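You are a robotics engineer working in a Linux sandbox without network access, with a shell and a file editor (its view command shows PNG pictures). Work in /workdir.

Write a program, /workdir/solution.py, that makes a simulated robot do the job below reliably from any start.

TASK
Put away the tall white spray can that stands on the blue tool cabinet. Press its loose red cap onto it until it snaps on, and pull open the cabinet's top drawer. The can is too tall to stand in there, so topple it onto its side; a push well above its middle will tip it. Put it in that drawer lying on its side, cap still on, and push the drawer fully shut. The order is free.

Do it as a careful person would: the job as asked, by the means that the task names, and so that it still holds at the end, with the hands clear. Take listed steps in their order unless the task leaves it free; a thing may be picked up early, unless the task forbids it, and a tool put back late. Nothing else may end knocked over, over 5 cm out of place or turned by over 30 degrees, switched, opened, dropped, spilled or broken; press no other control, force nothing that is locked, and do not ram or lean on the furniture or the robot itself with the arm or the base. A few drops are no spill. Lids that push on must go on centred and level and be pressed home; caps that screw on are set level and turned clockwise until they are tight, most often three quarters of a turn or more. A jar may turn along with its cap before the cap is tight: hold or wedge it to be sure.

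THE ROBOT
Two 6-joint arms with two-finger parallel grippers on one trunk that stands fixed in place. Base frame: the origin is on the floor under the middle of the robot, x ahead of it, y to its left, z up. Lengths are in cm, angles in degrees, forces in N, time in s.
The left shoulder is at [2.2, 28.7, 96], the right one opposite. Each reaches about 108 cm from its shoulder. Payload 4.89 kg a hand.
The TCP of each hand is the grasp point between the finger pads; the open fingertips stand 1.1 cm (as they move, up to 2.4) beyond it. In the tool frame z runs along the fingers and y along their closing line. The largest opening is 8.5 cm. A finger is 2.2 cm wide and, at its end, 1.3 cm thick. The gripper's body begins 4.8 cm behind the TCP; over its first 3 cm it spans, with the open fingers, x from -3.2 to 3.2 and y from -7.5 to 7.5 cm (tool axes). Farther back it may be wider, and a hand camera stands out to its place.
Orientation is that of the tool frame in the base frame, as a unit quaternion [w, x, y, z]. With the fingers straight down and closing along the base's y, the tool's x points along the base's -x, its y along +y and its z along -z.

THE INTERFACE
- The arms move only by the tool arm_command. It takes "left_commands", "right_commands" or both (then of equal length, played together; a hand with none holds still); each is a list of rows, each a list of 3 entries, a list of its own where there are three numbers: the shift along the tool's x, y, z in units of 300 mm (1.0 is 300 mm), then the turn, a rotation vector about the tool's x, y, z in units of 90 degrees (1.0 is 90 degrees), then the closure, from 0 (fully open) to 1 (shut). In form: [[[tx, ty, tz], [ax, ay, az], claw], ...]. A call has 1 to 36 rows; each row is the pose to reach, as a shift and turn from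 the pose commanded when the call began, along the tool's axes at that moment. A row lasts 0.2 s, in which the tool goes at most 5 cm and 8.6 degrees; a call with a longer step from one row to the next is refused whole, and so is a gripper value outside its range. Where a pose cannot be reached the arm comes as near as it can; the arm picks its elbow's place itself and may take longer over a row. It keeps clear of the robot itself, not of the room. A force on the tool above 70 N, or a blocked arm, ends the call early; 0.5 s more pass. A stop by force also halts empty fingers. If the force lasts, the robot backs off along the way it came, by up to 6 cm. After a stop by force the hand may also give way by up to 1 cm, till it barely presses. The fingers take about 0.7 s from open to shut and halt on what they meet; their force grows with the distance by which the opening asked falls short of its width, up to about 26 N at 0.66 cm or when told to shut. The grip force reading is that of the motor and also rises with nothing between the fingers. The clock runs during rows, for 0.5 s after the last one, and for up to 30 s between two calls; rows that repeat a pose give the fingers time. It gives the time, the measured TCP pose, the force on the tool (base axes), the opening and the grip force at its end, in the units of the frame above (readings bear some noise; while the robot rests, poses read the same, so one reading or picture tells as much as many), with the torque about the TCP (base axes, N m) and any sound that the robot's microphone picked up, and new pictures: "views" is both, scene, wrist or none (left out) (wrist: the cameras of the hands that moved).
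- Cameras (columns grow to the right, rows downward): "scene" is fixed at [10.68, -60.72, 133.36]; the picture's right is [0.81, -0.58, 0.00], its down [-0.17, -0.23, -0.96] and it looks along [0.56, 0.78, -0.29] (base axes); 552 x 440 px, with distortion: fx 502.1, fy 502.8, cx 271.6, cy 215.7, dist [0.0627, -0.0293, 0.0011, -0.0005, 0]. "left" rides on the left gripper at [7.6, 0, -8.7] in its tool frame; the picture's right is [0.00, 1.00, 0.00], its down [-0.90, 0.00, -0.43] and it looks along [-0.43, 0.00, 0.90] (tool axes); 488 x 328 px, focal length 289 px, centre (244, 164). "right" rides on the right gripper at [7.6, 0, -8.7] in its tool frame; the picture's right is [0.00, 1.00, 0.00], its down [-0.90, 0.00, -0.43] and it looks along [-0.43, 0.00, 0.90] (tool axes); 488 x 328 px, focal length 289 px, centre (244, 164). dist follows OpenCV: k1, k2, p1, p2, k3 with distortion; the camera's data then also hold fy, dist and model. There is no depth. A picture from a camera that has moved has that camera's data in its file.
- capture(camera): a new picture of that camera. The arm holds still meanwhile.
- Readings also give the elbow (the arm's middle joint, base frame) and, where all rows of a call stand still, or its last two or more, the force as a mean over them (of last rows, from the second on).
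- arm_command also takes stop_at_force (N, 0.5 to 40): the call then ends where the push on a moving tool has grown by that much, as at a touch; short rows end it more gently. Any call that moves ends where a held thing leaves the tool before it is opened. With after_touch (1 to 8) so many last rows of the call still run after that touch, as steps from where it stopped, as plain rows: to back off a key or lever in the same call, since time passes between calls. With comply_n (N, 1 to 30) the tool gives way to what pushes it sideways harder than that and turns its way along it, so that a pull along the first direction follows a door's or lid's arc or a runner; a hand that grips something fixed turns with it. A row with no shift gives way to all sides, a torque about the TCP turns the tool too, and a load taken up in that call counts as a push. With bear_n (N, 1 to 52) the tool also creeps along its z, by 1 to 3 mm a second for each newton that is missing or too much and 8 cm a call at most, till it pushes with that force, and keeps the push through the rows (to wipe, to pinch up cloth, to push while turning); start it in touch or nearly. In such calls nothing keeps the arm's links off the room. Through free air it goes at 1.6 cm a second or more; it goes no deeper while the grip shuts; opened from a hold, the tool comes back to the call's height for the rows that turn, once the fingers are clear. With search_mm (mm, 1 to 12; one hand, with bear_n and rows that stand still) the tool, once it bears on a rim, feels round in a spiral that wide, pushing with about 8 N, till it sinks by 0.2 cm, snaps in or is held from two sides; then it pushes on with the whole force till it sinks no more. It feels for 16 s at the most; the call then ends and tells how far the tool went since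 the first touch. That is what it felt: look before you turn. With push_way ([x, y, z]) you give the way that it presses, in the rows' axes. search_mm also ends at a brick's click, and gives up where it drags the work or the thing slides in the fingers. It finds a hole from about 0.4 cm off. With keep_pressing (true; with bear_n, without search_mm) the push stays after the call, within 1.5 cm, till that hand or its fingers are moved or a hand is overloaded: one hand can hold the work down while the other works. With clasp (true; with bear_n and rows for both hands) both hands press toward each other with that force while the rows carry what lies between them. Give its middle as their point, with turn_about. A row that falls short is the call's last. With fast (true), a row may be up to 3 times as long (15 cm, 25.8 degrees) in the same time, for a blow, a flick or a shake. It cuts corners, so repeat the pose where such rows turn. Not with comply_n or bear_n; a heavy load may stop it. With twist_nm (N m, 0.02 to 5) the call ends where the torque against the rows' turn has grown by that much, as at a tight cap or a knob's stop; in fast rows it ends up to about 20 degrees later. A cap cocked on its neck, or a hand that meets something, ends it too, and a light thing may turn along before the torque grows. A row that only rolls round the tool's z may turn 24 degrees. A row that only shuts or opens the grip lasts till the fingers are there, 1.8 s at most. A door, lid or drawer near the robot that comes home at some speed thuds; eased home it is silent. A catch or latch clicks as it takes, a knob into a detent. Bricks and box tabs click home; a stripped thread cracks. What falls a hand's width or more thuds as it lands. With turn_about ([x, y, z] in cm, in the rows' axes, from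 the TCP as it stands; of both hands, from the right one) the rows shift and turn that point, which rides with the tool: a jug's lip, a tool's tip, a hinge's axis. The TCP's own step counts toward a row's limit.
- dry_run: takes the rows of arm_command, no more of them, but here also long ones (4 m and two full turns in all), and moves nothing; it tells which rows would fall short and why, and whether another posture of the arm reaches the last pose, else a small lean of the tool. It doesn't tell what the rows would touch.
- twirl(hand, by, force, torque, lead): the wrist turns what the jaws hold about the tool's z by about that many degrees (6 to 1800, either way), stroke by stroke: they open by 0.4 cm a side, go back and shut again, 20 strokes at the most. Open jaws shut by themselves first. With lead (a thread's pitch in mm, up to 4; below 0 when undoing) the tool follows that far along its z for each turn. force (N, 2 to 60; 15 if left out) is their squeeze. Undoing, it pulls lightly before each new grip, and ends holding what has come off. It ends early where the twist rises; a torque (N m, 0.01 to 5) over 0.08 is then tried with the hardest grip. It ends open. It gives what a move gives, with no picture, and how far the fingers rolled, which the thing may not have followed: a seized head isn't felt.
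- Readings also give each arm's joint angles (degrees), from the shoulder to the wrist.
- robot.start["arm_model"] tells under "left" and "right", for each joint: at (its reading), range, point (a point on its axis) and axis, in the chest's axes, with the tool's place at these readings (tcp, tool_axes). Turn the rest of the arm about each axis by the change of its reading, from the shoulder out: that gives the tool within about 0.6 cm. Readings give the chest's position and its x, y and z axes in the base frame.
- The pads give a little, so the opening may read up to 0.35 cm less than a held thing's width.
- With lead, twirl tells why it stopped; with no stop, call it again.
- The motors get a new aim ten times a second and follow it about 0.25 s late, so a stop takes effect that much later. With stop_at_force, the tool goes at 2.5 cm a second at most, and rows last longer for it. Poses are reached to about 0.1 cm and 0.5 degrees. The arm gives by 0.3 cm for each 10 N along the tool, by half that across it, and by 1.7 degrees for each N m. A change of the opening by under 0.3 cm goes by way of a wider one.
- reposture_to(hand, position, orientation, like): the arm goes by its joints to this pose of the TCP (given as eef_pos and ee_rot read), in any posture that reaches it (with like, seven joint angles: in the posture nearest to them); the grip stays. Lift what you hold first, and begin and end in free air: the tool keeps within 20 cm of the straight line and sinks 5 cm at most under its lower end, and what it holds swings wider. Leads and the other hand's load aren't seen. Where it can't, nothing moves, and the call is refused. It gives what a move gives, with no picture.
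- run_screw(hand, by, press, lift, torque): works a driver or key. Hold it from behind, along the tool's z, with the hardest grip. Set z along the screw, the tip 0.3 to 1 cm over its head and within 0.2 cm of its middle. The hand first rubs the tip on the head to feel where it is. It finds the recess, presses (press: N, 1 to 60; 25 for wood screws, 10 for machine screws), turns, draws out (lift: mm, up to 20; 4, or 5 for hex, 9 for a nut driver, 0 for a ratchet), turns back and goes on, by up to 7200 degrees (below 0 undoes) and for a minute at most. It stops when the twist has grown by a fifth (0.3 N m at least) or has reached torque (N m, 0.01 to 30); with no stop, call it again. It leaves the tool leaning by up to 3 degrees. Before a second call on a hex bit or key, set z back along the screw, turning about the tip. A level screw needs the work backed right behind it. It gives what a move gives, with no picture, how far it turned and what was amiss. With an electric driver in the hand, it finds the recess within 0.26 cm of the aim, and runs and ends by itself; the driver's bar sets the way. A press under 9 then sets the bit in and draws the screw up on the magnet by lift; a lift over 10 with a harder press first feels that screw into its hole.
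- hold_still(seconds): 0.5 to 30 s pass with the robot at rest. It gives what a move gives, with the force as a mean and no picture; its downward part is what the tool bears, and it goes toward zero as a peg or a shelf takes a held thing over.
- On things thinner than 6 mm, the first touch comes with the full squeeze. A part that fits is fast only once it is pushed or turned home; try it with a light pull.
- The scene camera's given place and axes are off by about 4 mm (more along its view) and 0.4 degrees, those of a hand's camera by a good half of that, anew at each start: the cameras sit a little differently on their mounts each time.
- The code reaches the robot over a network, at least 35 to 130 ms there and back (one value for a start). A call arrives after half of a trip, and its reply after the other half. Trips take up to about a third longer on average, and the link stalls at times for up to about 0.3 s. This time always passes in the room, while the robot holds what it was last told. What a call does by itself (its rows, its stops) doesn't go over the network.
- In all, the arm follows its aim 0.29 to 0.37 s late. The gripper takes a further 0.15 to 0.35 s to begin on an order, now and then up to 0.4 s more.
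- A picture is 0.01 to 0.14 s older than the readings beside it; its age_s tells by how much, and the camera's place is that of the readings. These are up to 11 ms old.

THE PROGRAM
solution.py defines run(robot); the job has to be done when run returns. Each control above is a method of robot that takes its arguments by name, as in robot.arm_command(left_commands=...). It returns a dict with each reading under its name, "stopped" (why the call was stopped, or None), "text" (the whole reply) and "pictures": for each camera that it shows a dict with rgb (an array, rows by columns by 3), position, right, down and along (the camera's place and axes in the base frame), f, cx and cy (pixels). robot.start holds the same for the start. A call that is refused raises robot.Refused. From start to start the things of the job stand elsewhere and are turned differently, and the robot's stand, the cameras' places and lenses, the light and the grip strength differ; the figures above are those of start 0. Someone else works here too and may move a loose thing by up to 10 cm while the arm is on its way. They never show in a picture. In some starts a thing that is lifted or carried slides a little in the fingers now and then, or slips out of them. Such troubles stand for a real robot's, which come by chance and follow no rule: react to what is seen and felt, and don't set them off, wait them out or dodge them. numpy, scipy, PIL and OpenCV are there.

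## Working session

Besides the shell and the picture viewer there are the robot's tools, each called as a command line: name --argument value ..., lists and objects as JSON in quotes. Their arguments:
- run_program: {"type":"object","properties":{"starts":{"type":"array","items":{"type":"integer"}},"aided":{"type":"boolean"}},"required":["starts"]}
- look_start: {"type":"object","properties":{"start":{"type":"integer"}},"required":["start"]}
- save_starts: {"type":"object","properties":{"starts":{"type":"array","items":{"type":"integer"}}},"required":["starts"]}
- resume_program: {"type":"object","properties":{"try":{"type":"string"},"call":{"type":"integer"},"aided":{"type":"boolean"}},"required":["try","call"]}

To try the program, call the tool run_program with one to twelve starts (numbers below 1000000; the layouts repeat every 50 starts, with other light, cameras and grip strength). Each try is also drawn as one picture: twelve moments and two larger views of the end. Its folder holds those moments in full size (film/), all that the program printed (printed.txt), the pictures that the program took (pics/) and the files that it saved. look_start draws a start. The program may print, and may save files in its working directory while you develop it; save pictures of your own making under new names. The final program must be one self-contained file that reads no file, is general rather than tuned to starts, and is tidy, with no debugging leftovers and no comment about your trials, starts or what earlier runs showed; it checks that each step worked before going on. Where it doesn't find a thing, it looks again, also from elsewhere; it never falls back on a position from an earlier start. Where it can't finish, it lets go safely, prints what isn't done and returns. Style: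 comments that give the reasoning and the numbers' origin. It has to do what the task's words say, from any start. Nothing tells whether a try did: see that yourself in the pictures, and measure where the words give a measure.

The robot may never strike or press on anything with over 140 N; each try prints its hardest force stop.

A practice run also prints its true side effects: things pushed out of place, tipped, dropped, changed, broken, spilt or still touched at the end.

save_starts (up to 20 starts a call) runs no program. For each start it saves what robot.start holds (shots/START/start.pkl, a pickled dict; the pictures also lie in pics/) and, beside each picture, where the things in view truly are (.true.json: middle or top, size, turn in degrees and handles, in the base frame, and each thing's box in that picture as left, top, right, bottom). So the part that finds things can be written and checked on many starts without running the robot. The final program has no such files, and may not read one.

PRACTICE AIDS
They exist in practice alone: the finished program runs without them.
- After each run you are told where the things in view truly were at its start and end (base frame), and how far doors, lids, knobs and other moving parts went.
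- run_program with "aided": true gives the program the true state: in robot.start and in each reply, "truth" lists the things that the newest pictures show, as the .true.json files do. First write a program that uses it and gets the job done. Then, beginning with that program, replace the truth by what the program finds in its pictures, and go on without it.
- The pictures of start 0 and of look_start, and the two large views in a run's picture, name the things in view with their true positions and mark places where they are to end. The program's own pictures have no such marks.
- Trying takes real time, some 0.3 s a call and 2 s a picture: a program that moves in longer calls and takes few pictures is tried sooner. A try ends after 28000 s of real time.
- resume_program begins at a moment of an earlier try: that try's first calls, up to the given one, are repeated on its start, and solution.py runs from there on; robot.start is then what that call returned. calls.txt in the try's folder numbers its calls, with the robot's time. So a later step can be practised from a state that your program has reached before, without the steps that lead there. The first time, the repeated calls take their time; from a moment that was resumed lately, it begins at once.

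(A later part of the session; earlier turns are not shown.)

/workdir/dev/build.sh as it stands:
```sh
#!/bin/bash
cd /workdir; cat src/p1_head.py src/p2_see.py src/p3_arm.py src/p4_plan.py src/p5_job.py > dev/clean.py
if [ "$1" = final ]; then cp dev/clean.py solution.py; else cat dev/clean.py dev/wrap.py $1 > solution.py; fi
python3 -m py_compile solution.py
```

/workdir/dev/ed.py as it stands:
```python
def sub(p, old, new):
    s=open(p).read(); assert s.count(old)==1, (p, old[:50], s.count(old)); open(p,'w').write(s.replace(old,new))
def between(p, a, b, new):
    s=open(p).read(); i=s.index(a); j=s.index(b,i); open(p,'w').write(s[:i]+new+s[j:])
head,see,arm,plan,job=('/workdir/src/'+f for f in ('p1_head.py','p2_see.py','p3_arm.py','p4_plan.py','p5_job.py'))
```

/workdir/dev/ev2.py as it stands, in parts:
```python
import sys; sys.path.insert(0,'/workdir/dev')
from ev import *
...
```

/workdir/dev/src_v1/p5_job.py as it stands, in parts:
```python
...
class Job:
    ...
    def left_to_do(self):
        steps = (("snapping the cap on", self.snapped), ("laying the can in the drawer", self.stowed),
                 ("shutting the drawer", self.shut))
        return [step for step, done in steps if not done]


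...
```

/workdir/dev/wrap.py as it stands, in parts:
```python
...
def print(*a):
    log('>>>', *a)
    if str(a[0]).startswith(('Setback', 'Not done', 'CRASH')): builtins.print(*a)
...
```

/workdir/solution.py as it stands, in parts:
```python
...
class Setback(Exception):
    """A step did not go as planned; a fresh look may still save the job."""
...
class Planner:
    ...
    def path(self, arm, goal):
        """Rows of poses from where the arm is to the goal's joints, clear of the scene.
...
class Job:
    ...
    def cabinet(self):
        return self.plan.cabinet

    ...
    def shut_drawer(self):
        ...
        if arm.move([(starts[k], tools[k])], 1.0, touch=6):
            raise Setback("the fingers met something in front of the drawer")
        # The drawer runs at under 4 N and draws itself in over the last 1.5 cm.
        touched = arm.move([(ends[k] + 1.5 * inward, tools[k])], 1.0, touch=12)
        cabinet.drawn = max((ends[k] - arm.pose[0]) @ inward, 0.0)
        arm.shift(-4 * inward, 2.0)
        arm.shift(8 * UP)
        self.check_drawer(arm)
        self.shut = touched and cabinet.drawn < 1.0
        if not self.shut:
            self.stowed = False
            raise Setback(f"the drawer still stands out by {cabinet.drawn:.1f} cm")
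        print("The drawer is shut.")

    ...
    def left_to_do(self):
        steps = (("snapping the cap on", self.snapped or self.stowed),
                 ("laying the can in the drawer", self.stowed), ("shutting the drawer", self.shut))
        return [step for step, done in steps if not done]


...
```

run_program --starts '[200,213]'

```text
start 200: the program ran to its end; ended at 297 s after 126 calls; force stops 0; side effects: none; picture: runs/046_start200/film.png
truly, at the start (base frame, cm): penetrating oil can middle [83.2, 3.4, 104.1], turned 61.0 degrees; top tool cabinet drawer middle [71.5, -3.0, 87.2], slid to 0.0 (shut 0.0, open 37.5); lid middle [65.0, -6.5, 98.3], turned 90.0 degrees; lid middle [75.4, 22.5, 117.5], turned -78.0 degrees
truly, at the end (base frame, cm): penetrating oil can middle [73.2, -2.0, 88.5], turned -6.0 degrees; top tool cabinet drawer middle [71.5, -3.0, 87.2], slid to -0.0 (shut 0.0, open 37.5); lid middle [75.4, 22.5, 117.5], turned -78.0 degrees
truly, parts that move: top tool cabinet drawer slides from 0 (shut) to 375 (open) mm: 0 at the start, 0 to 260.3 on the way, -0 at the end; second tool cabinet drawer slides from 0 (shut) to 375 (open) mm: 0 at the start, 0 to 0 on the way, 0 at the end; third tool cabinet drawer slides from 0 (shut) to 375 (open) mm: 0 at the start, 0 to 0 on the way, 0 at the end; fourth tool cabinet drawer slides from 0 (shut) to 375 (open) mm: 0 at the start, 0 to 0 on the way, 0 at the end
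The drawer is open by 26 cm.
The can is moved to a place with more room.
The cap is snapped on.
The can is pushed over.
The can lies in the drawer with its cap on.
The drawer is shut.
The can is put away.

start 213: the program ran to its end; ended at 319 s after 127 calls; force stops 0; side effects: none; picture: runs/046_start213/film.png
truly, at the start (base frame, cm): penetrating oil can middle [74.7, 8.9, 104.1], turned 92.0 degrees; top tool cabinet drawer middle [61.5, 2.0, 87.2], slid to 0.0 (shut 0.0, open 37.5); lid middle [65.4, 19.4, 117.5], turned -78.0 degrees; motor oil bottle middle [65.4, 19.4, 107.1], turned -78.0 degrees; lid middle [55.0, -9.6, 98.3], turned 90.0 degrees; steel parts dish middle [65.4, -21.6, 98.1], turned -90.0 degrees
truly, at the end (base frame, cm): penetrating oil can middle [62.9, 2.3, 88.5], turned -6.0 degrees; top tool cabinet drawer middle [61.5, 2.0, 87.2], slid to -0.0 (shut 0.0, open 37.5); lid middle [65.4, 19.4, 117.5], turned -78.0 degrees; motor oil bottle middle [65.4, 19.4, 107.1], turned -78.0 degrees
truly, parts that move: top tool cabinet drawer slides from 0 (shut) to 375 (open) mm: 0 at the start, 0 to 260.1 on the way, -0 at the end; second tool cabinet drawer slides from 0 (shut) to 375 (open) mm: 0 at the start, 0 to 0 on the way, 0 at the end; third tool cabinet drawer slides from 0 (shut) to 375 (open) mm: 0 at the start, 0 to 0 on the way, 0 at the end; fourth tool cabinet drawer slides from 0 (shut) to 375 (open) mm: 0 at the start, 0 to 0 on the way, 0 at the end
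The drawer is open by 26 cm.
The can is moved to a place with more room.
The cap is snapped on.
The can is pushed over.
The can lies in the drawer with its cap on.
The drawer is shut.
The can is put away.
```

```bash
cd /workdir && python3 - <<'E'
import sys; sys.path.insert(0,'/workdir/dev')
from ed import *
between(job,'''        self.shut = touched and cabinet.drawn < 1.0''','''        print("The drawer is shut.")''','''        self.shut = self.stowed = touched and cabinet.drawn < 1.0 and self.snapped
        if not self.snapped:
            raise Setback("the cap was heard to pop off in the drawer")
        if not self.shut:
            raise Setback(f"the drawer still stands out by {cabinet.drawn:.1f} cm")
''')
sub(job,'self.snapped or self.stowed),','self.snapped),')
E
dev/build.sh final; sed -n '/def shut_drawer/,$p' solution.py | sed -n '28,125p'
```

```text
        arm.shift(-4 * inward, 2.0)
        arm.shift(8 * UP)
        self.check_drawer(arm)
        self.shut = self.stowed = touched and cabinet.drawn < 1.0 and self.snapped
        if not self.snapped:
            raise Setback("the cap was heard to pop off in the drawer")
        if not self.shut:
            raise Setback(f"the drawer still stands out by {cabinet.drawn:.1f} cm")
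        print("The drawer is shut.")

    def next_step(self):
        """Look at how things stand and do what is next.

        The drawer is opened first: it then catches whatever falls over the cabinet's front.
        """
        if self.cabinet is None:
            self.locate_cabinet()
        for arm in self.arms:
            self.go_home(arm)
        if self.stowed:
            return self.shut_drawer()
        if self.cabinet.drawn < LEAST_DRAWN:
            return self.open_drawer()
        self.survey()
        can = self.can
        if can is None:
            raise Setback("the can is not found")
        if can.shape is BARE:
            if self.cap is None:
                raise Setback("the cap is not found")
            self.sounds.clear()
            self.inspect_cap()
        if can.upright and can.in_drawer:
            self.move_over(can, *self.roomy_spots(can))
        elif can.shape is CAPPED and can.lying and not self.snapped:
            self.pull_cap_off()
        elif can.shape is CAPPED and can.lying:
            self.stowed = can.in_drawer
            if not self.stowed:
                self.stow()
        elif can.shape is CAPPED and self.snapped:
            self.topple()
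        elif can.shape is CAPPED:
            self.press_cap(self.arms)
        elif can.lying:
            self.turn_up(can)
        elif not self.cap.upright:
            self.turn_up(self.cap)
        else:
            self.seat_cap()

    def let_go(self, arm):
        """After a setback: put a load back where it came from, and back the hand out."""
        if arm.load is not None and arm.source and self.attempt(self.set_down, arm, arm.source):
            return
        if arm.load is not None:
            # Straight down, then, onto whatever is there.
            arm.shift((DRAWER_Z + 2.5 - arm.aim[0][2]) * UP, 0.5, touch=4)
            self.release(arm)
        elif arm.pose[0][2] < MAT_Z + CAN_HEIGHT and not arm.flipped:
            if arm.width == GRIP:
                arm.jaws(OPEN)
            arm.shift(-5 * arm.aim[1][:, 2], 2.0)

    def attempt(self, action, *arguments):
        """Tell whether the action went without a setback."""
        try:
            action(*arguments)
        except (Setback, self.robot.Refused) as trouble:
            print("Setback:", trouble)
            return False
        return True

    def left_to_do(self):
        steps = (("snapping the cap on", self.snapped),
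                 ("laying the can in the drawer", self.stowed), ("shutting the drawer", self.shut))
        return [step for step, done in steps if not done]


def run(robot):
    job = Job(robot)
    setbacks = 0
    # Without mishaps the job takes five to seven steps; a dropped thing adds a few each time.
    for _ in range(40):
        if not job.attempt(job.next_step):
            setbacks += 1
            for arm in job.arms:
                job.attempt(job.let_go, arm)
        if job.shut or setbacks >= 12:
            break
    for arm in job.arms:
        if arm.home is not None:
            job.attempt(job.go_home, arm)
    undone = job.left_to_do()
    print("Not done: " + ", ".join(undone) + "." if undone else "The can is put away.")
```

run_program --starts '[217]'

```text
start 217: the program ran to its end; ended at 247 s after 106 calls; force stops 0; side effects: none; picture: runs/047_start217/film.png
truly, at the start (base frame, cm): penetrating oil can middle [70.0, -17.7, 104.1], turned -77.0 degrees; top tool cabinet drawer middle [66.5, 2.0, 87.2], slid to 0.0 (shut 0.0, open 37.5); lid middle [85.8, 23.0, 117.5], turned -78.0 degrees
truly, at the end (base frame, cm): top tool cabinet drawer middle [66.5, 2.0, 87.2], slid to -0.0 (shut 0.0, open 37.5)
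truly, parts that move: top tool cabinet drawer slides from 0 (shut) to 375 (open) mm: 0 at the start, 0 to 257.6 on the way, -0 at the end; second tool cabinet drawer slides from 0 (shut) to 375 (open) mm: 0 at the start, 0 to 0 on the way, 0 at the end; third tool cabinet drawer slides from 0 (shut) to 375 (open) mm: 0 at the start, 0 to 0 on the way, 0 at the end; fourth tool cabinet drawer slides from 0 (shut) to 375 (open) mm: 0 at the start, 0 to 0 on the way, 0 at the end
The drawer is open by 26 cm.
The cap is snapped on.
The can is pushed over.
The can lies in the drawer with its cap on.
The drawer is shut.
The can is put away.
```

```bash
cd /workdir; ls; wc -l solution.py; head -60 solution.py; ls runs | tail -8
```

```text
__pycache__
dev
pics
runs
shots
solution.py
src
start0
1813 solution.py
"""Cap the spray can, topple it, lay it in the tool cabinet's top drawer and shut that.

The hand cameras find the cabinet by its blue rim and the loose things by their outlines.
Each grip is chosen from many candidates with a model of the arms and of what is in the
way. Each step looks before it touches and checks afterwards; after a mishap the program
looks at the whole top again and goes on from what it finds there.

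Lengths are in cm, angles in degrees, forces in N; places are in the base frame.
"""
import math
from copy import copy
from dataclasses import dataclass
from itertools import product

import cv2
import numpy as np
from scipy.spatial.transform import Rotation

# The cabinet, measured by triangulation and by touch. Its own frame has the origin at the
# middle of the mat's front edge, u running into the cabinet and v to the left.
MAT_Z = 96.0            # the rubber mat on top
RIM_Z = 96.9            # the blue rim round the mat
RIM_WIDTH = 0.9
MAT_DEPTH = 43.7
MAT_HALF = 33.2
FRONT_U = -1.0          # face of the shut drawer
LIP_U = -4.3            # front of the handle, an L-section whose lip hangs down
LIP_Z = 91.6            # middle of the lip
LIP_HEIGHT = 2.4
DRAWER_Z = 85.2         # the drawer's floor
DRAWER_TOP = 92.8
DRAWER_HALF = 29.5      # inside

# The loose things, measured in the same way.
RADIUS = 3.3            # of the can and of its cap
CAP_HEIGHT = 4.6
SEAT = 13.0             # the snapped-on cap's edge over the can's foot
NOZZLE = 16.2           # height of the bare can
CAN_HEIGHT = SEAT + CAP_HEIGHT
BALANCE = 7.8           # the can's centre of mass over its foot: it tips at a 23 degree lean

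UP = np.array([0.0, 0.0, 1.0])
HANDS = ("right", "left")


class Setback(Exception):
    """A step did not go as planned; a fresh look may still save the job."""


def unit(vector):
    return vector / np.maximum(np.linalg.norm(vector, axis=-1, keepdims=True), 1e-9)


def heading(yaw):
    """The level unit vector (or vectors) that points along a yaw."""
    angle = np.radians(yaw)
    return np.stack([np.cos(angle), np.sin(angle), np.zeros_like(angle)], axis=-1)


def yaw_of(vector):
045_start138
045_start139
045_start156
045_start163
045_start174
046_start200
046_start213
047_start217
```

```bash
cd /workdir; cp solution.py /tmp/sol_before.py; dev/build.sh final; cmp solution.py /tmp/sol_before.py && echo same; grep -n -E "open\(|pickle|truth|imwrite|import os" solution.py; python3 -m py_compile solution.py && echo ok
```

```text
same
ok
```

run_program --starts '[40,41,42,43,44]' --aided false

```text
start 40: the program ran to its end; ended at 247 s after 104 calls; force stops 0; side effects: none; picture: runs/048_start40/film.png
truly, at the start (base frame, cm): penetrating oil can middle [58.0, 4.0, 104.1], turned -115.0 degrees; top tool cabinet drawer middle [66.5, -3.0, 87.2], slid to 0.0 (shut 0.0, open 37.5); lid middle [70.4, 21.6, 117.5], turned -78.0 degrees; lid middle [60.0, -7.4, 98.3], turned 90.0 degrees
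truly, at the end (base frame, cm): top tool cabinet drawer middle [66.5, -3.0, 87.2], slid to -0.0 (shut 0.0, open 37.5); lid middle [70.4, 21.6, 117.5], turned -78.0 degrees
truly, parts that move: top tool cabinet drawer slides from 0 (shut) to 375 (open) mm: 0 at the start, 0 to 258.6 on the way, -0 at the end; second tool cabinet drawer slides from 0 (shut) to 375 (open) mm: 0 at the start, 0 to 0 on the way, 0 at the end; third tool cabinet drawer slides from 0 (shut) to 375 (open) mm: 0 at the start, 0 to 0 on the way, 0 at the end; fourth tool cabinet drawer slides from 0 (shut) to 375 (open) mm: 0 at the start, 0 to 0 on the way, 0 at the end
The drawer is open by 26 cm.
The cap is snapped on.
The can is pushed over.
The can lies in the drawer with its cap on.
The drawer is shut.
The can is put away.

start 41: the program ran to its end; ended at 248 s after 104 calls; force stops 0; side effects: none; picture: runs/048_start41/film.png
truly, at the start (base frame, cm): penetrating oil can middle [63.8, -8.3, 104.1], turned 37.0 degrees; top tool cabinet drawer middle [71.5, 2.0, 87.2], slid to 0.0 (shut 0.0, open 37.5)
truly, at the end (base frame, cm): penetrating oil can middle [73.7, 0.8, 88.5], turned 176.0 degrees; top tool cabinet drawer middle [71.5, 2.0, 87.2], slid to -0.0 (shut 0.0, open 37.5)
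truly, parts that move: top tool cabinet drawer slides from 0 (shut) to 375 (open) mm: 0 at the start, 0 to 260.4 on the way, -0 at the end; second tool cabinet drawer slides from 0 (shut) to 375 (open) mm: 0 at the start, 0 to 0 on the way, 0 at the end; third tool cabinet drawer slides from 0 (shut) to 375 (open) mm: 0 at the start, 0 to 0 on the way, 0 at the end; fourth tool cabinet drawer slides from 0 (shut) to 375 (open) mm: 0 at the start, 0 to 0 on the way, 0 at the end
The drawer is open by 26 cm.
The cap is snapped on.
The can is pushed over.
The can lies in the drawer with its cap on.
The drawer is shut.
The can is put away.

start 42: the program ran to its end; ended at 260 s after 106 calls; force stops 0; side effects: none; picture: runs/048_start42/film.png
truly, at the start (base frame, cm): penetrating oil can middle [70.9, 26.1, 104.1], turned -87.0 degrees; top tool cabinet drawer middle [66.5, 7.0, 87.2], slid to 0.0 (shut 0.0, open 37.5)
truly, at the end (base frame, cm): penetrating oil can middle [67.2, 6.9, 88.5], turned 177.0 degrees; top tool cabinet drawer middle [66.5, 7.0, 87.2], slid to -0.0 (shut 0.0, open 37.5)
truly, parts that move: top tool cabinet drawer slides from 0 (shut) to 375 (open) mm: 0 at the start, 0 to 259 on the way, -0 at the end; second tool cabinet drawer slides from 0 (shut) to 375 (open) mm: 0 at the start, 0 to 0 on the way, 0 at the end; third tool cabinet drawer slides from 0 (shut) to 375 (open) mm: 0 at the start, 0 to 0 on the way, 0 at the end; fourth tool cabinet drawer slides from 0 (shut) to 375 (open) mm: 0 at the start, 0 to 0 on the way, 0 at the end
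The drawer is open by 26 cm.
The cap is snapped on.
The can is pushed over.
The can lies in the drawer with its cap on.
The drawer is shut.
The can is put away.

start 43: the program ran to its end; ended at 315 s after 126 calls; force stops 0; side effects: none; picture: runs/048_start43/film.png
truly, at the start (base frame, cm): penetrating oil can middle [81.8, 13.1, 104.1], turned 113.0 degrees; top tool cabinet drawer middle [61.5, 7.0, 87.2], slid to 0.0 (shut 0.0, open 37.5); lid middle [64.0, -1.0, 98.3], turned 90.0 degrees; steel parts dish middle [74.4, -13.0, 98.1], turned -90.0 degrees
truly, at the end (base frame, cm): top tool cabinet drawer middle [61.5, 7.0, 87.2], slid to -0.0 (shut 0.0, open 37.5); lid middle [74.4, 28.0, 117.5], turned -78.0 degrees
truly, parts that move: top tool cabinet drawer slides from 0 (shut) to 375 (open) mm: 0 at the start, 0 to 259.2 on the way, -0 at the end; second tool cabinet drawer slides from 0 (shut) to 375 (open) mm: 0 at the start, 0 to 0 on the way, 0 at the end; third tool cabinet drawer slides from 0 (shut) to 375 (open) mm: 0 at the start, 0 to 0 on the way, 0 at the end; fourth tool cabinet drawer slides from 0 (shut) to 375 (open) mm: 0 at the start, 0 to 0 on the way, 0 at the end
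The drawer is open by 26 cm.
The can is moved to a place with more room.
The cap is snapped on.
The can is pushed over.
The can lies in the drawer with its cap on.
The drawer is shut.
The can is put away.

start 44: the program ran to its end; ended at 264 s after 104 calls; force stops 0; side effects: none; picture: runs/048_start44/film.png
truly, at the start (base frame, cm): penetrating oil can middle [66.1, 6.0, 104.1], turned 132.0 degrees; top tool cabinet drawer middle [66.5, 2.0, 87.2], slid to 0.0 (shut 0.0, open 37.5); lid middle [75.9, 23.0, 117.5], turned -78.0 degrees
truly, at the end (base frame, cm): penetrating oil can middle [67.5, 2.7, 88.5], turned -5.0 degrees; top tool cabinet drawer middle [66.5, 2.0, 87.2], slid to -0.0 (shut 0.0, open 37.5); lid middle [75.9, 23.0, 117.5], turned -78.0 degrees
truly, parts that move: top tool cabinet drawer slides from 0 (shut) to 375 (open) mm: 0 at the start, 0 to 258.5 on the way, -0 at the end; second tool cabinet drawer slides from 0 (shut) to 375 (open) mm: 0 at the start, 0 to 0 on the way, 0 at the end; third tool cabinet drawer slides from 0 (shut) to 375 (open) mm: 0 at the start, 0 to 0 on the way, 0 at the end; fourth tool cabinet drawer slides from 0 (shut) to 375 (open) mm: 0 at the start, 0 to 0 on the way, 0 at the end
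The drawer is open by 26 cm.
The cap is snapped on.
The can is pushed over.
The can lies in the drawer with its cap on.
The drawer is shut.
The can is put away.
```

run_program --starts '[45,46,47,48,49]' --aided false

```text
start 45: the program ran to its end; ended at 249 s after 107 calls; force stops 0; side effects: none; picture: runs/049_start45/film.png
truly, at the start (base frame, cm): penetrating oil can middle [65.2, 6.5, 104.1], turned 124.0 degrees; top tool cabinet drawer middle [61.5, 2.0, 87.2], slid to 0.0 (shut 0.0, open 37.5); lid middle [60.7, -6.0, 98.3], turned 90.0 degrees; lid middle [71.1, 23.0, 117.5], turned -78.0 degrees; steel parts dish middle [71.1, -18.0, 98.1], turned -90.0 degrees; motor oil bottle middle [71.1, 23.0, 107.1], turned -78.0 degrees
truly, at the end (base frame, cm): penetrating oil can middle [62.8, 4.1, 88.5], turned 2.0 degrees; top tool cabinet drawer middle [61.5, 2.0, 87.2], slid to -0.0 (shut 0.0, open 37.5); lid middle [71.1, 23.0, 117.5], turned -78.0 degrees
truly, parts that move: top tool cabinet drawer slides from 0 (shut) to 375 (open) mm: 0 at the start, 0 to 258.8 on the way, -0 at the end; second tool cabinet drawer slides from 0 (shut) to 375 (open) mm: 0 at the start, 0 to 0 on the way, 0 at the end
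The drawer is open by 26 cm.
The cap is snapped on.
The can is pushed over.
The can lies in the drawer with its cap on.
The drawer is shut.
The can is put away.

start 46: the program ran to its end; ended at 303 s after 126 calls; force stops 0; side effects: none; picture: runs/049_start46/film.png
truly, at the start (base frame, cm): penetrating oil can middle [80.1, 5.1, 104.1], turned -64.0 degrees; top tool cabinet drawer middle [66.5, 2.0, 87.2], slid to 0.0 (shut 0.0, open 37.5); lid middle [70.4, 29.0, 117.5], turned -78.0 degrees; motor oil bottle middle [70.4, 29.0, 107.1], turned -78.0 degrees; lid middle [60.0, 0.0, 98.3], turned 90.0 degrees
truly, at the end (base frame, cm): penetrating oil can middle [67.7, 3.3, 88.5], turned 175.0 degrees; top tool cabinet drawer middle [66.5, 2.0, 87.2], slid to -0.0 (shut 0.0, open 37.5); lid middle [70.4, 29.0, 117.5], turned -78.0 degrees
truly, parts that move: top tool cabinet drawer slides from 0 (shut) to 375 (open) mm: 0 at the start, 0 to 258.5 on the way, -0 at the end; second tool cabinet drawer slides from 0 (shut) to 375 (open) mm: 0 at the start, 0 to 0 on the way, 0 at the end; third tool cabinet drawer slides from 0 (shut) to 375 (open) mm: 0 at the start, 0 to 0 on the way, 0 at the end; fourth tool cabinet drawer slides from 0 (shut) to 375 (open) mm: 0 at the start, 0 to 0 on the way, 0 at the end
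The drawer is open by 26 cm.
The can is moved to a place with more room.
The cap is snapped on.
The can is pushed over.
The can lies in the drawer with its cap on.
The drawer is shut.
The can is put away.

start 47: the program ran to its end; ended at 359 s after 143 calls; force stops 0; side effects: none; picture: runs/049_start47/film.png
truly, at the start (base frame, cm): penetrating oil can middle [82.4, 23.3, 104.1], turned 54.0 degrees; top tool cabinet drawer middle [71.5, 7.0, 87.2], slid to 0.0 (shut 0.0, open 37.5)
truly, at the end (base frame, cm): penetrating oil can middle [73.5, 7.9, 88.5], turned -2.0 degrees; top tool cabinet drawer middle [71.5, 7.0, 87.2], slid to -0.0 (shut 0.0, open 37.5)
truly, parts that move: top tool cabinet drawer slides from 0 (shut) to 375 (open) mm: 0 at the start, 0 to 258.5 on the way, -0 at the end; second tool cabinet drawer slides from 0 (shut) to 375 (open) mm: 0 at the start, 0 to 0 on the way, 0 at the end; third tool cabinet drawer slides from 0 (shut) to 375 (open) mm: 0 at the start, 0 to 0 on the way, 0 at the end; fourth tool cabinet drawer slides from 0 (shut) to 375 (open) mm: 0 at the start, 0 to 0 on the way, 0 at the end
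The drawer is open by 26 cm.
The can is moved to a place with more room.
The cap is snapped on.
The can is pushed over.
Setback: the load has slipped out of the fingers
The can lies in the drawer with its cap on.
The drawer is shut.
The can is put away.

start 48: the program ran to its end; ended at 299 s after 127 calls; force stops 0; side effects: none; picture: runs/049_start48/film.png
truly, at the start (base frame, cm): penetrating oil can middle [67.2, 9.8, 104.1], turned -97.0 degrees; top tool cabinet drawer middle [71.5, -3.0, 87.2], slid to 0.0 (shut 0.0, open 37.5); lid middle [75.4, 23.3, 117.5], turned -78.0 degrees; motor oil bottle middle [75.4, 23.3, 107.1], turned -78.0 degrees; lid middle [65.0, -5.7, 98.3], turned 90.0 degrees
truly, at the end (base frame, cm): penetrating oil can middle [74.1, -2.6, 88.5], turned 173.0 degrees; top tool cabinet drawer middle [71.5, -3.0, 87.2], slid to -0.0 (shut 0.0, open 37.5); lid middle [75.4, 23.3, 117.5], turned -78.0 degrees
truly, parts that move: top tool cabinet drawer slides from 0 (shut) to 375 (open) mm: 0 at the start, 0 to 257.7 on the way, -0 at the end; second tool cabinet drawer slides from 0 (shut) to 375 (open) mm: 0 at the start, 0 to 0 on the way, 0 at the end; third tool cabinet drawer slides from 0 (shut) to 375 (open) mm: 0 at the start, 0 to 0 on the way, 0 at the end; fourth tool cabinet drawer slides from 0 (shut) to 375 (open) mm: 0 at the start, 0 to 0 on the way, 0 at the end
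The drawer is open by 26 cm.
Setback: the load has slipped out of the fingers
The cap is snapped on.
The can is pushed over.
The can lies in the drawer with its cap on.
The drawer is shut.
The can is put away.

start 49: the program ran to its end; ended at 315 s after 128 calls; force stops 0; side effects: none; picture: runs/049_start49/film.png
truly, at the start (base frame, cm): penetrating oil can middle [75.7, -1.3, 104.1], turned 33.0 degrees; top tool cabinet drawer middle [66.5, -3.0, 87.2], slid to 0.0 (shut 0.0, open 37.5); lid middle [70.4, 14.0, 117.5], turned -78.0 degrees; motor oil bottle middle [70.4, 14.0, 107.1], turned -78.0 degrees; lid middle [60.0, -15.0, 98.3], turned 90.0 degrees
truly, at the end (base frame, cm): penetrating oil can middle [68.1, -3.7, 88.5], turned -176.0 degrees; top tool cabinet drawer middle [66.5, -3.0, 87.2], slid to -0.0 (shut 0.0, open 37.5); lid middle [70.4, 14.0, 117.5], turned -78.0 degrees
truly, parts that move: top tool cabinet drawer slides from 0 (shut) to 375 (open) mm: 0 at the start, 0 to 259.3 on the way, -0 at the end; second tool cabinet drawer slides from 0 (shut) to 375 (open) mm: 0 at the start, 0 to 0 on the way, 0 at the end; third tool cabinet drawer slides from 0 (shut) to 375 (open) mm: 0 at the start, 0 to 0 on the way, 0 at the end; fourth tool cabinet drawer slides from 0 (shut) to 375 (open) mm: 0 at the start, 0 to 0 on the way, 0 at the end
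The drawer is open by 26 cm.
The can is moved to a place with more room.
The cap is snapped on.
The can is pushed over.
The can lies in the drawer with its cap on.
The drawer is shut.
The can is put away.
```

View /workdir/runs/048_start40/film.png

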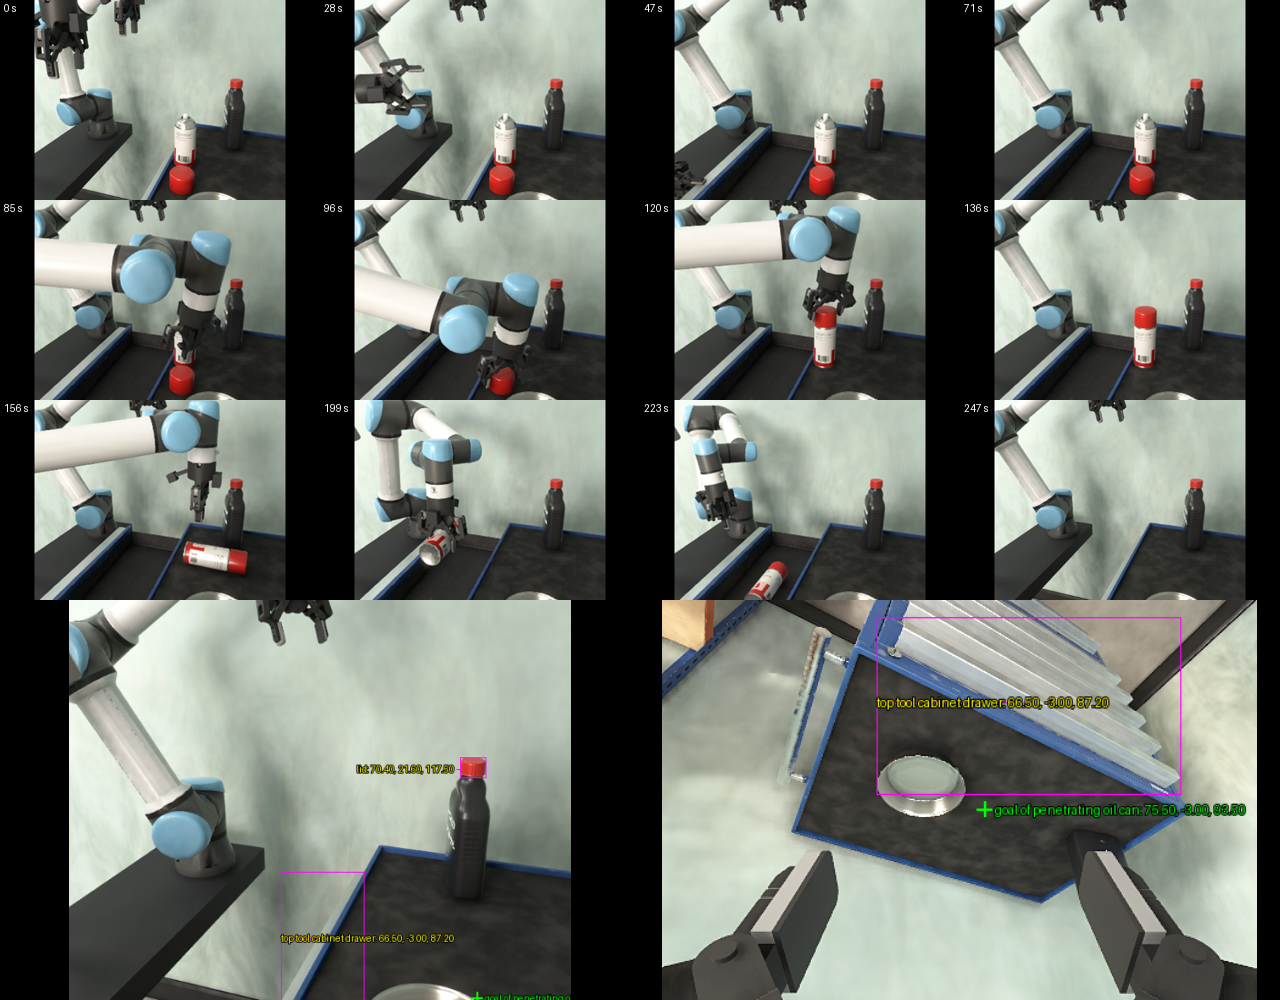

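```bash
cd /workdir; for d in runs/048_start* runs/049_start*; do echo $d; ls $d/pics | grep png | tail -8 | tr '\n' ' '; echo; done; ls runs/049_start47 runs/049_start47/film; tail -30 runs/049_start47/calls.txt | cut -c1-200
```

```text
runs/048_start40
078_right.png 079_left.png 083_right.png 091_right.png 092_left.png 096_left.png 112_left.png 125_left.png 
runs/048_start41
078_right.png 079_left.png 083_right.png 091_right.png 092_left.png 096_right.png 112_right.png 125_right.png 
runs/048_start42
081_right.png 082_left.png 086_left.png 094_right.png 095_left.png 099_left.png 115_left.png 128_right.png 
runs/048_start43
104_right.png 105_left.png 109_left.png 117_right.png 118_left.png 122_left.png 137_left.png 149_left.png 
runs/048_start44
079_right.png 080_left.png 084_left.png 092_right.png 093_left.png 097_right.png 113_right.png 126_right.png 
runs/049_start45
079_right.png 080_left.png 085_left.png 093_right.png 094_left.png 098_right.png 114_right.png 128_right.png 
runs/049_start46
104_right.png 105_left.png 108_right.png 117_right.png 118_left.png 122_right.png 137_right.png 149_right.png 
runs/049_start47
117_right.png 118_left.png 122_left.png 135_right.png 136_left.png 140_left.png 154_left.png 167_right.png 
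runs/049_start48
106_right.png 107_left.png 110_left.png 119_right.png 120_left.png 124_right.png 139_right.png 151_right.png 
runs/049_start49
107_right.png 108_left.png 111_right.png 120_right.png 121_left.png 124_right.png 141_right.png 153_right.png 
runs/049_start47:
calls.txt
film
film.png
pics
printed.txt
solution.py

runs/049_start47/film:
00_0s.png
01_27s.png
02_52s.png
03_71s.png
04_117s.png
05_131s.png
06_161s.png
07_194s.png
08_237s.png
09_268s.png
10_328s.png
11_359s.png
114 273.0 s capture
115 280.0 s dry_run
116 284.4 s arm_command
117 284.5 s capture
118 285.5 s arm_command
119 290.7 s arm_command
120 292.8 s arm_command
121 294.3 s arm_command
122 295.2 s dry_run
123 309.6 s arm_command
124 315.8 s arm_command
125 318.1 s arm_command
126 319.6 s arm_command
127 321.1 s arm_command
128 321.6 s dry_run
129 324.7 s arm_command
130 324.8 s capture
131 327.8 s dry_run
132 329.9 s arm_command
133 330.4 s dry_run
134 333.3 s arm_command
135 337.2 s arm_command
136 349.7 s arm_command
137 351.0 s arm_command
138 352.3 s arm_command
139 352.7 s dry_run
140 354.9 s arm_command
141 355.0 s capture
142 355.5 s dry_run
143 358.5 s arm_command
```

View /workdir/runs/049_start47/film.png

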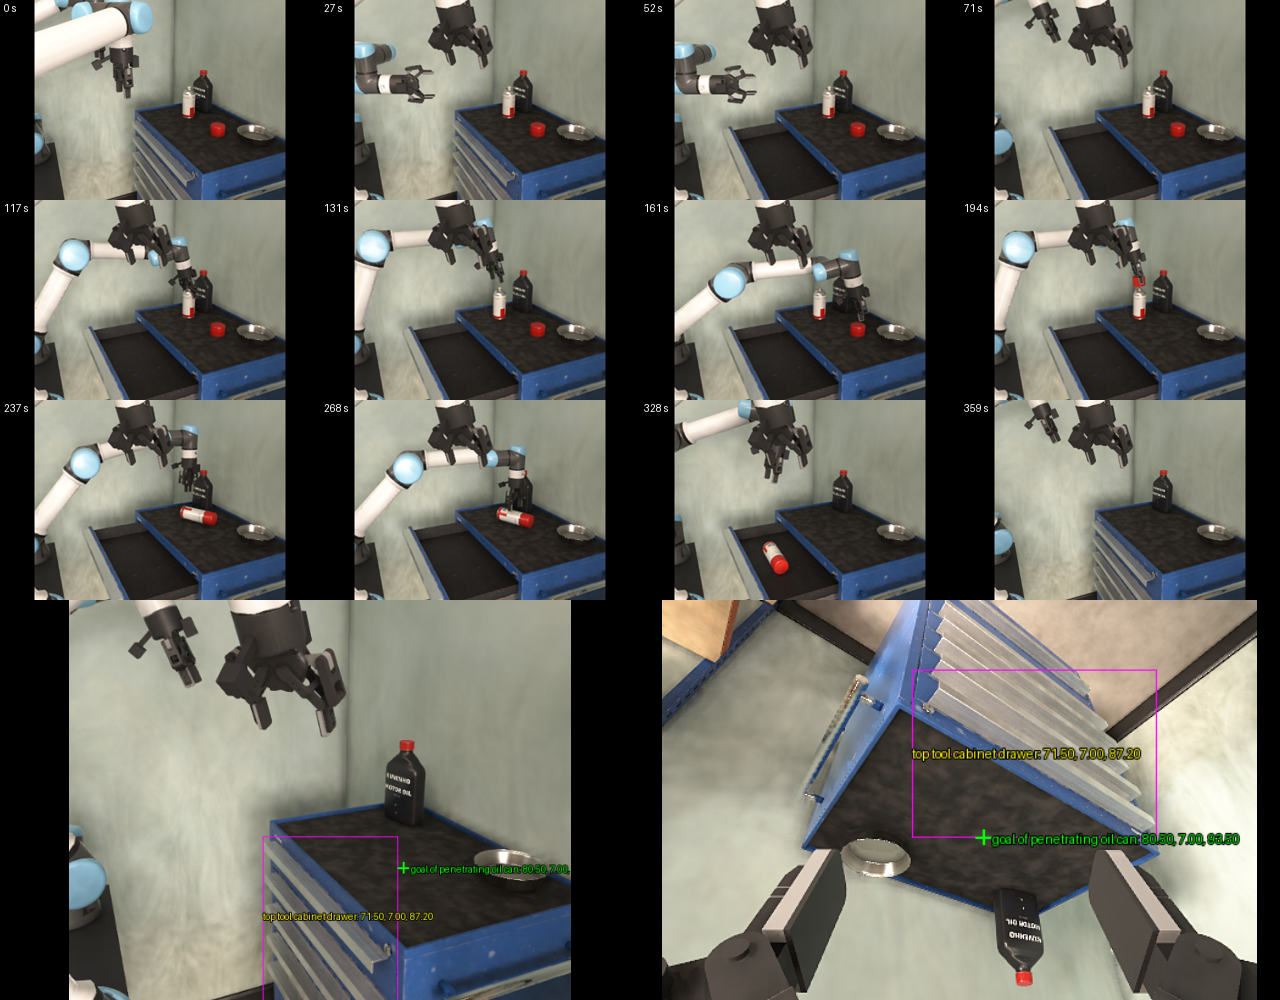

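View /workdir/runs/049_start48/film.png

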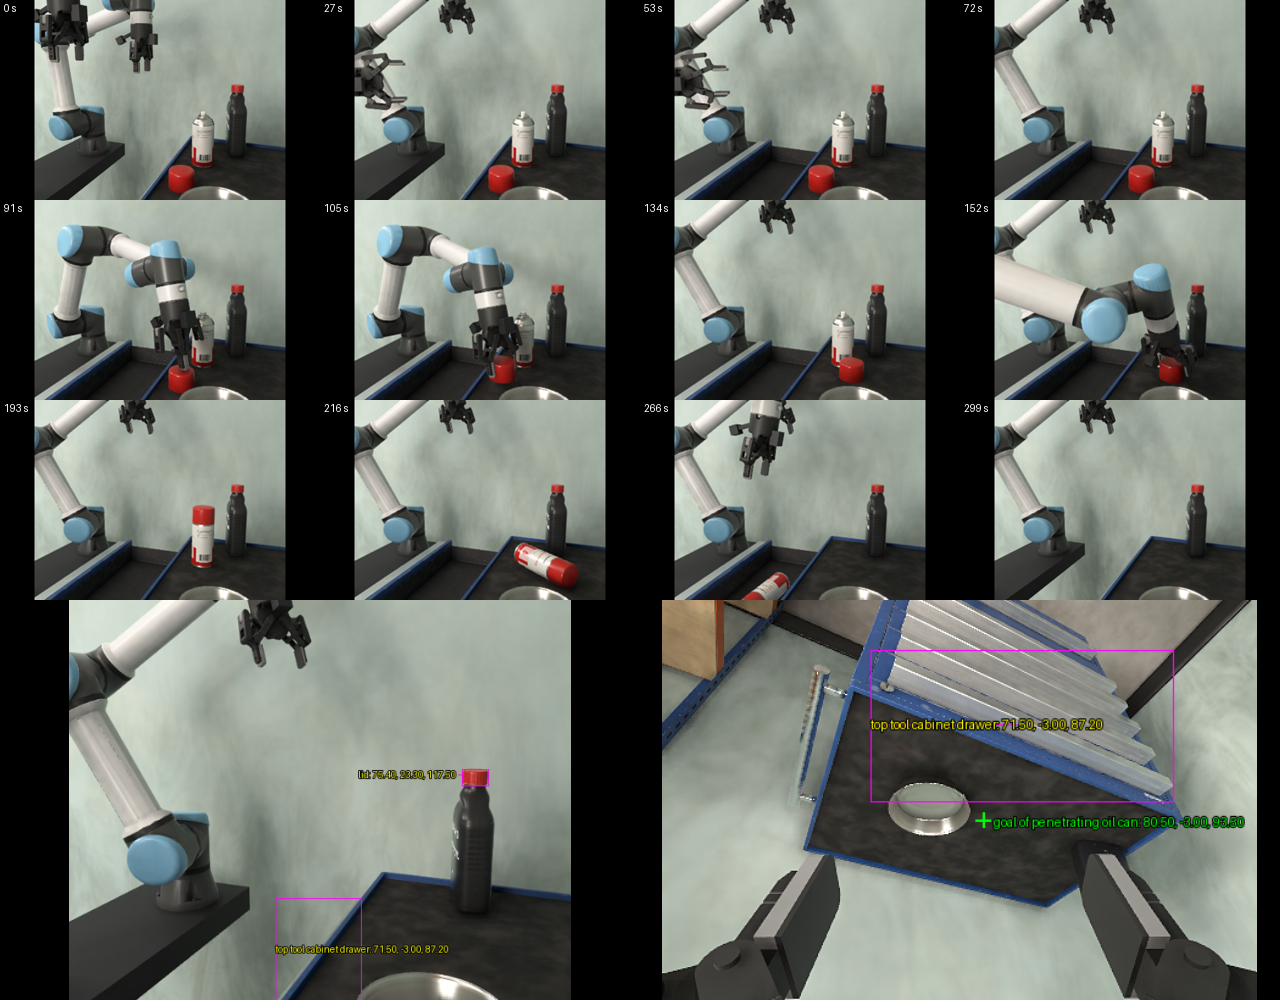

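```bash
cd /workdir; python3 - <<'E'
import glob
from PIL import Image, ImageDraw
ds=sorted(glob.glob('runs/048_start*')+glob.glob('runs/049_start*'))
W,H=488,328
im=Image.new('RGB',(W*4,H*3))
for i,d in enumerate(ds):
    ps=sorted(p for p in glob.glob(d+'/pics/*.png'))
    p=ps[-2]
    a=Image.open(p).convert('RGB'); ImageDraw.Draw(a).text((5,5),d[-7:]+' '+p.split('/')[-1],fill=(255,255,0))
    im.paste(a,((i%4)*W,(i//4)*H))
im.save('/tmp/final_drawer.png')
E
```

```text
(no output)
```

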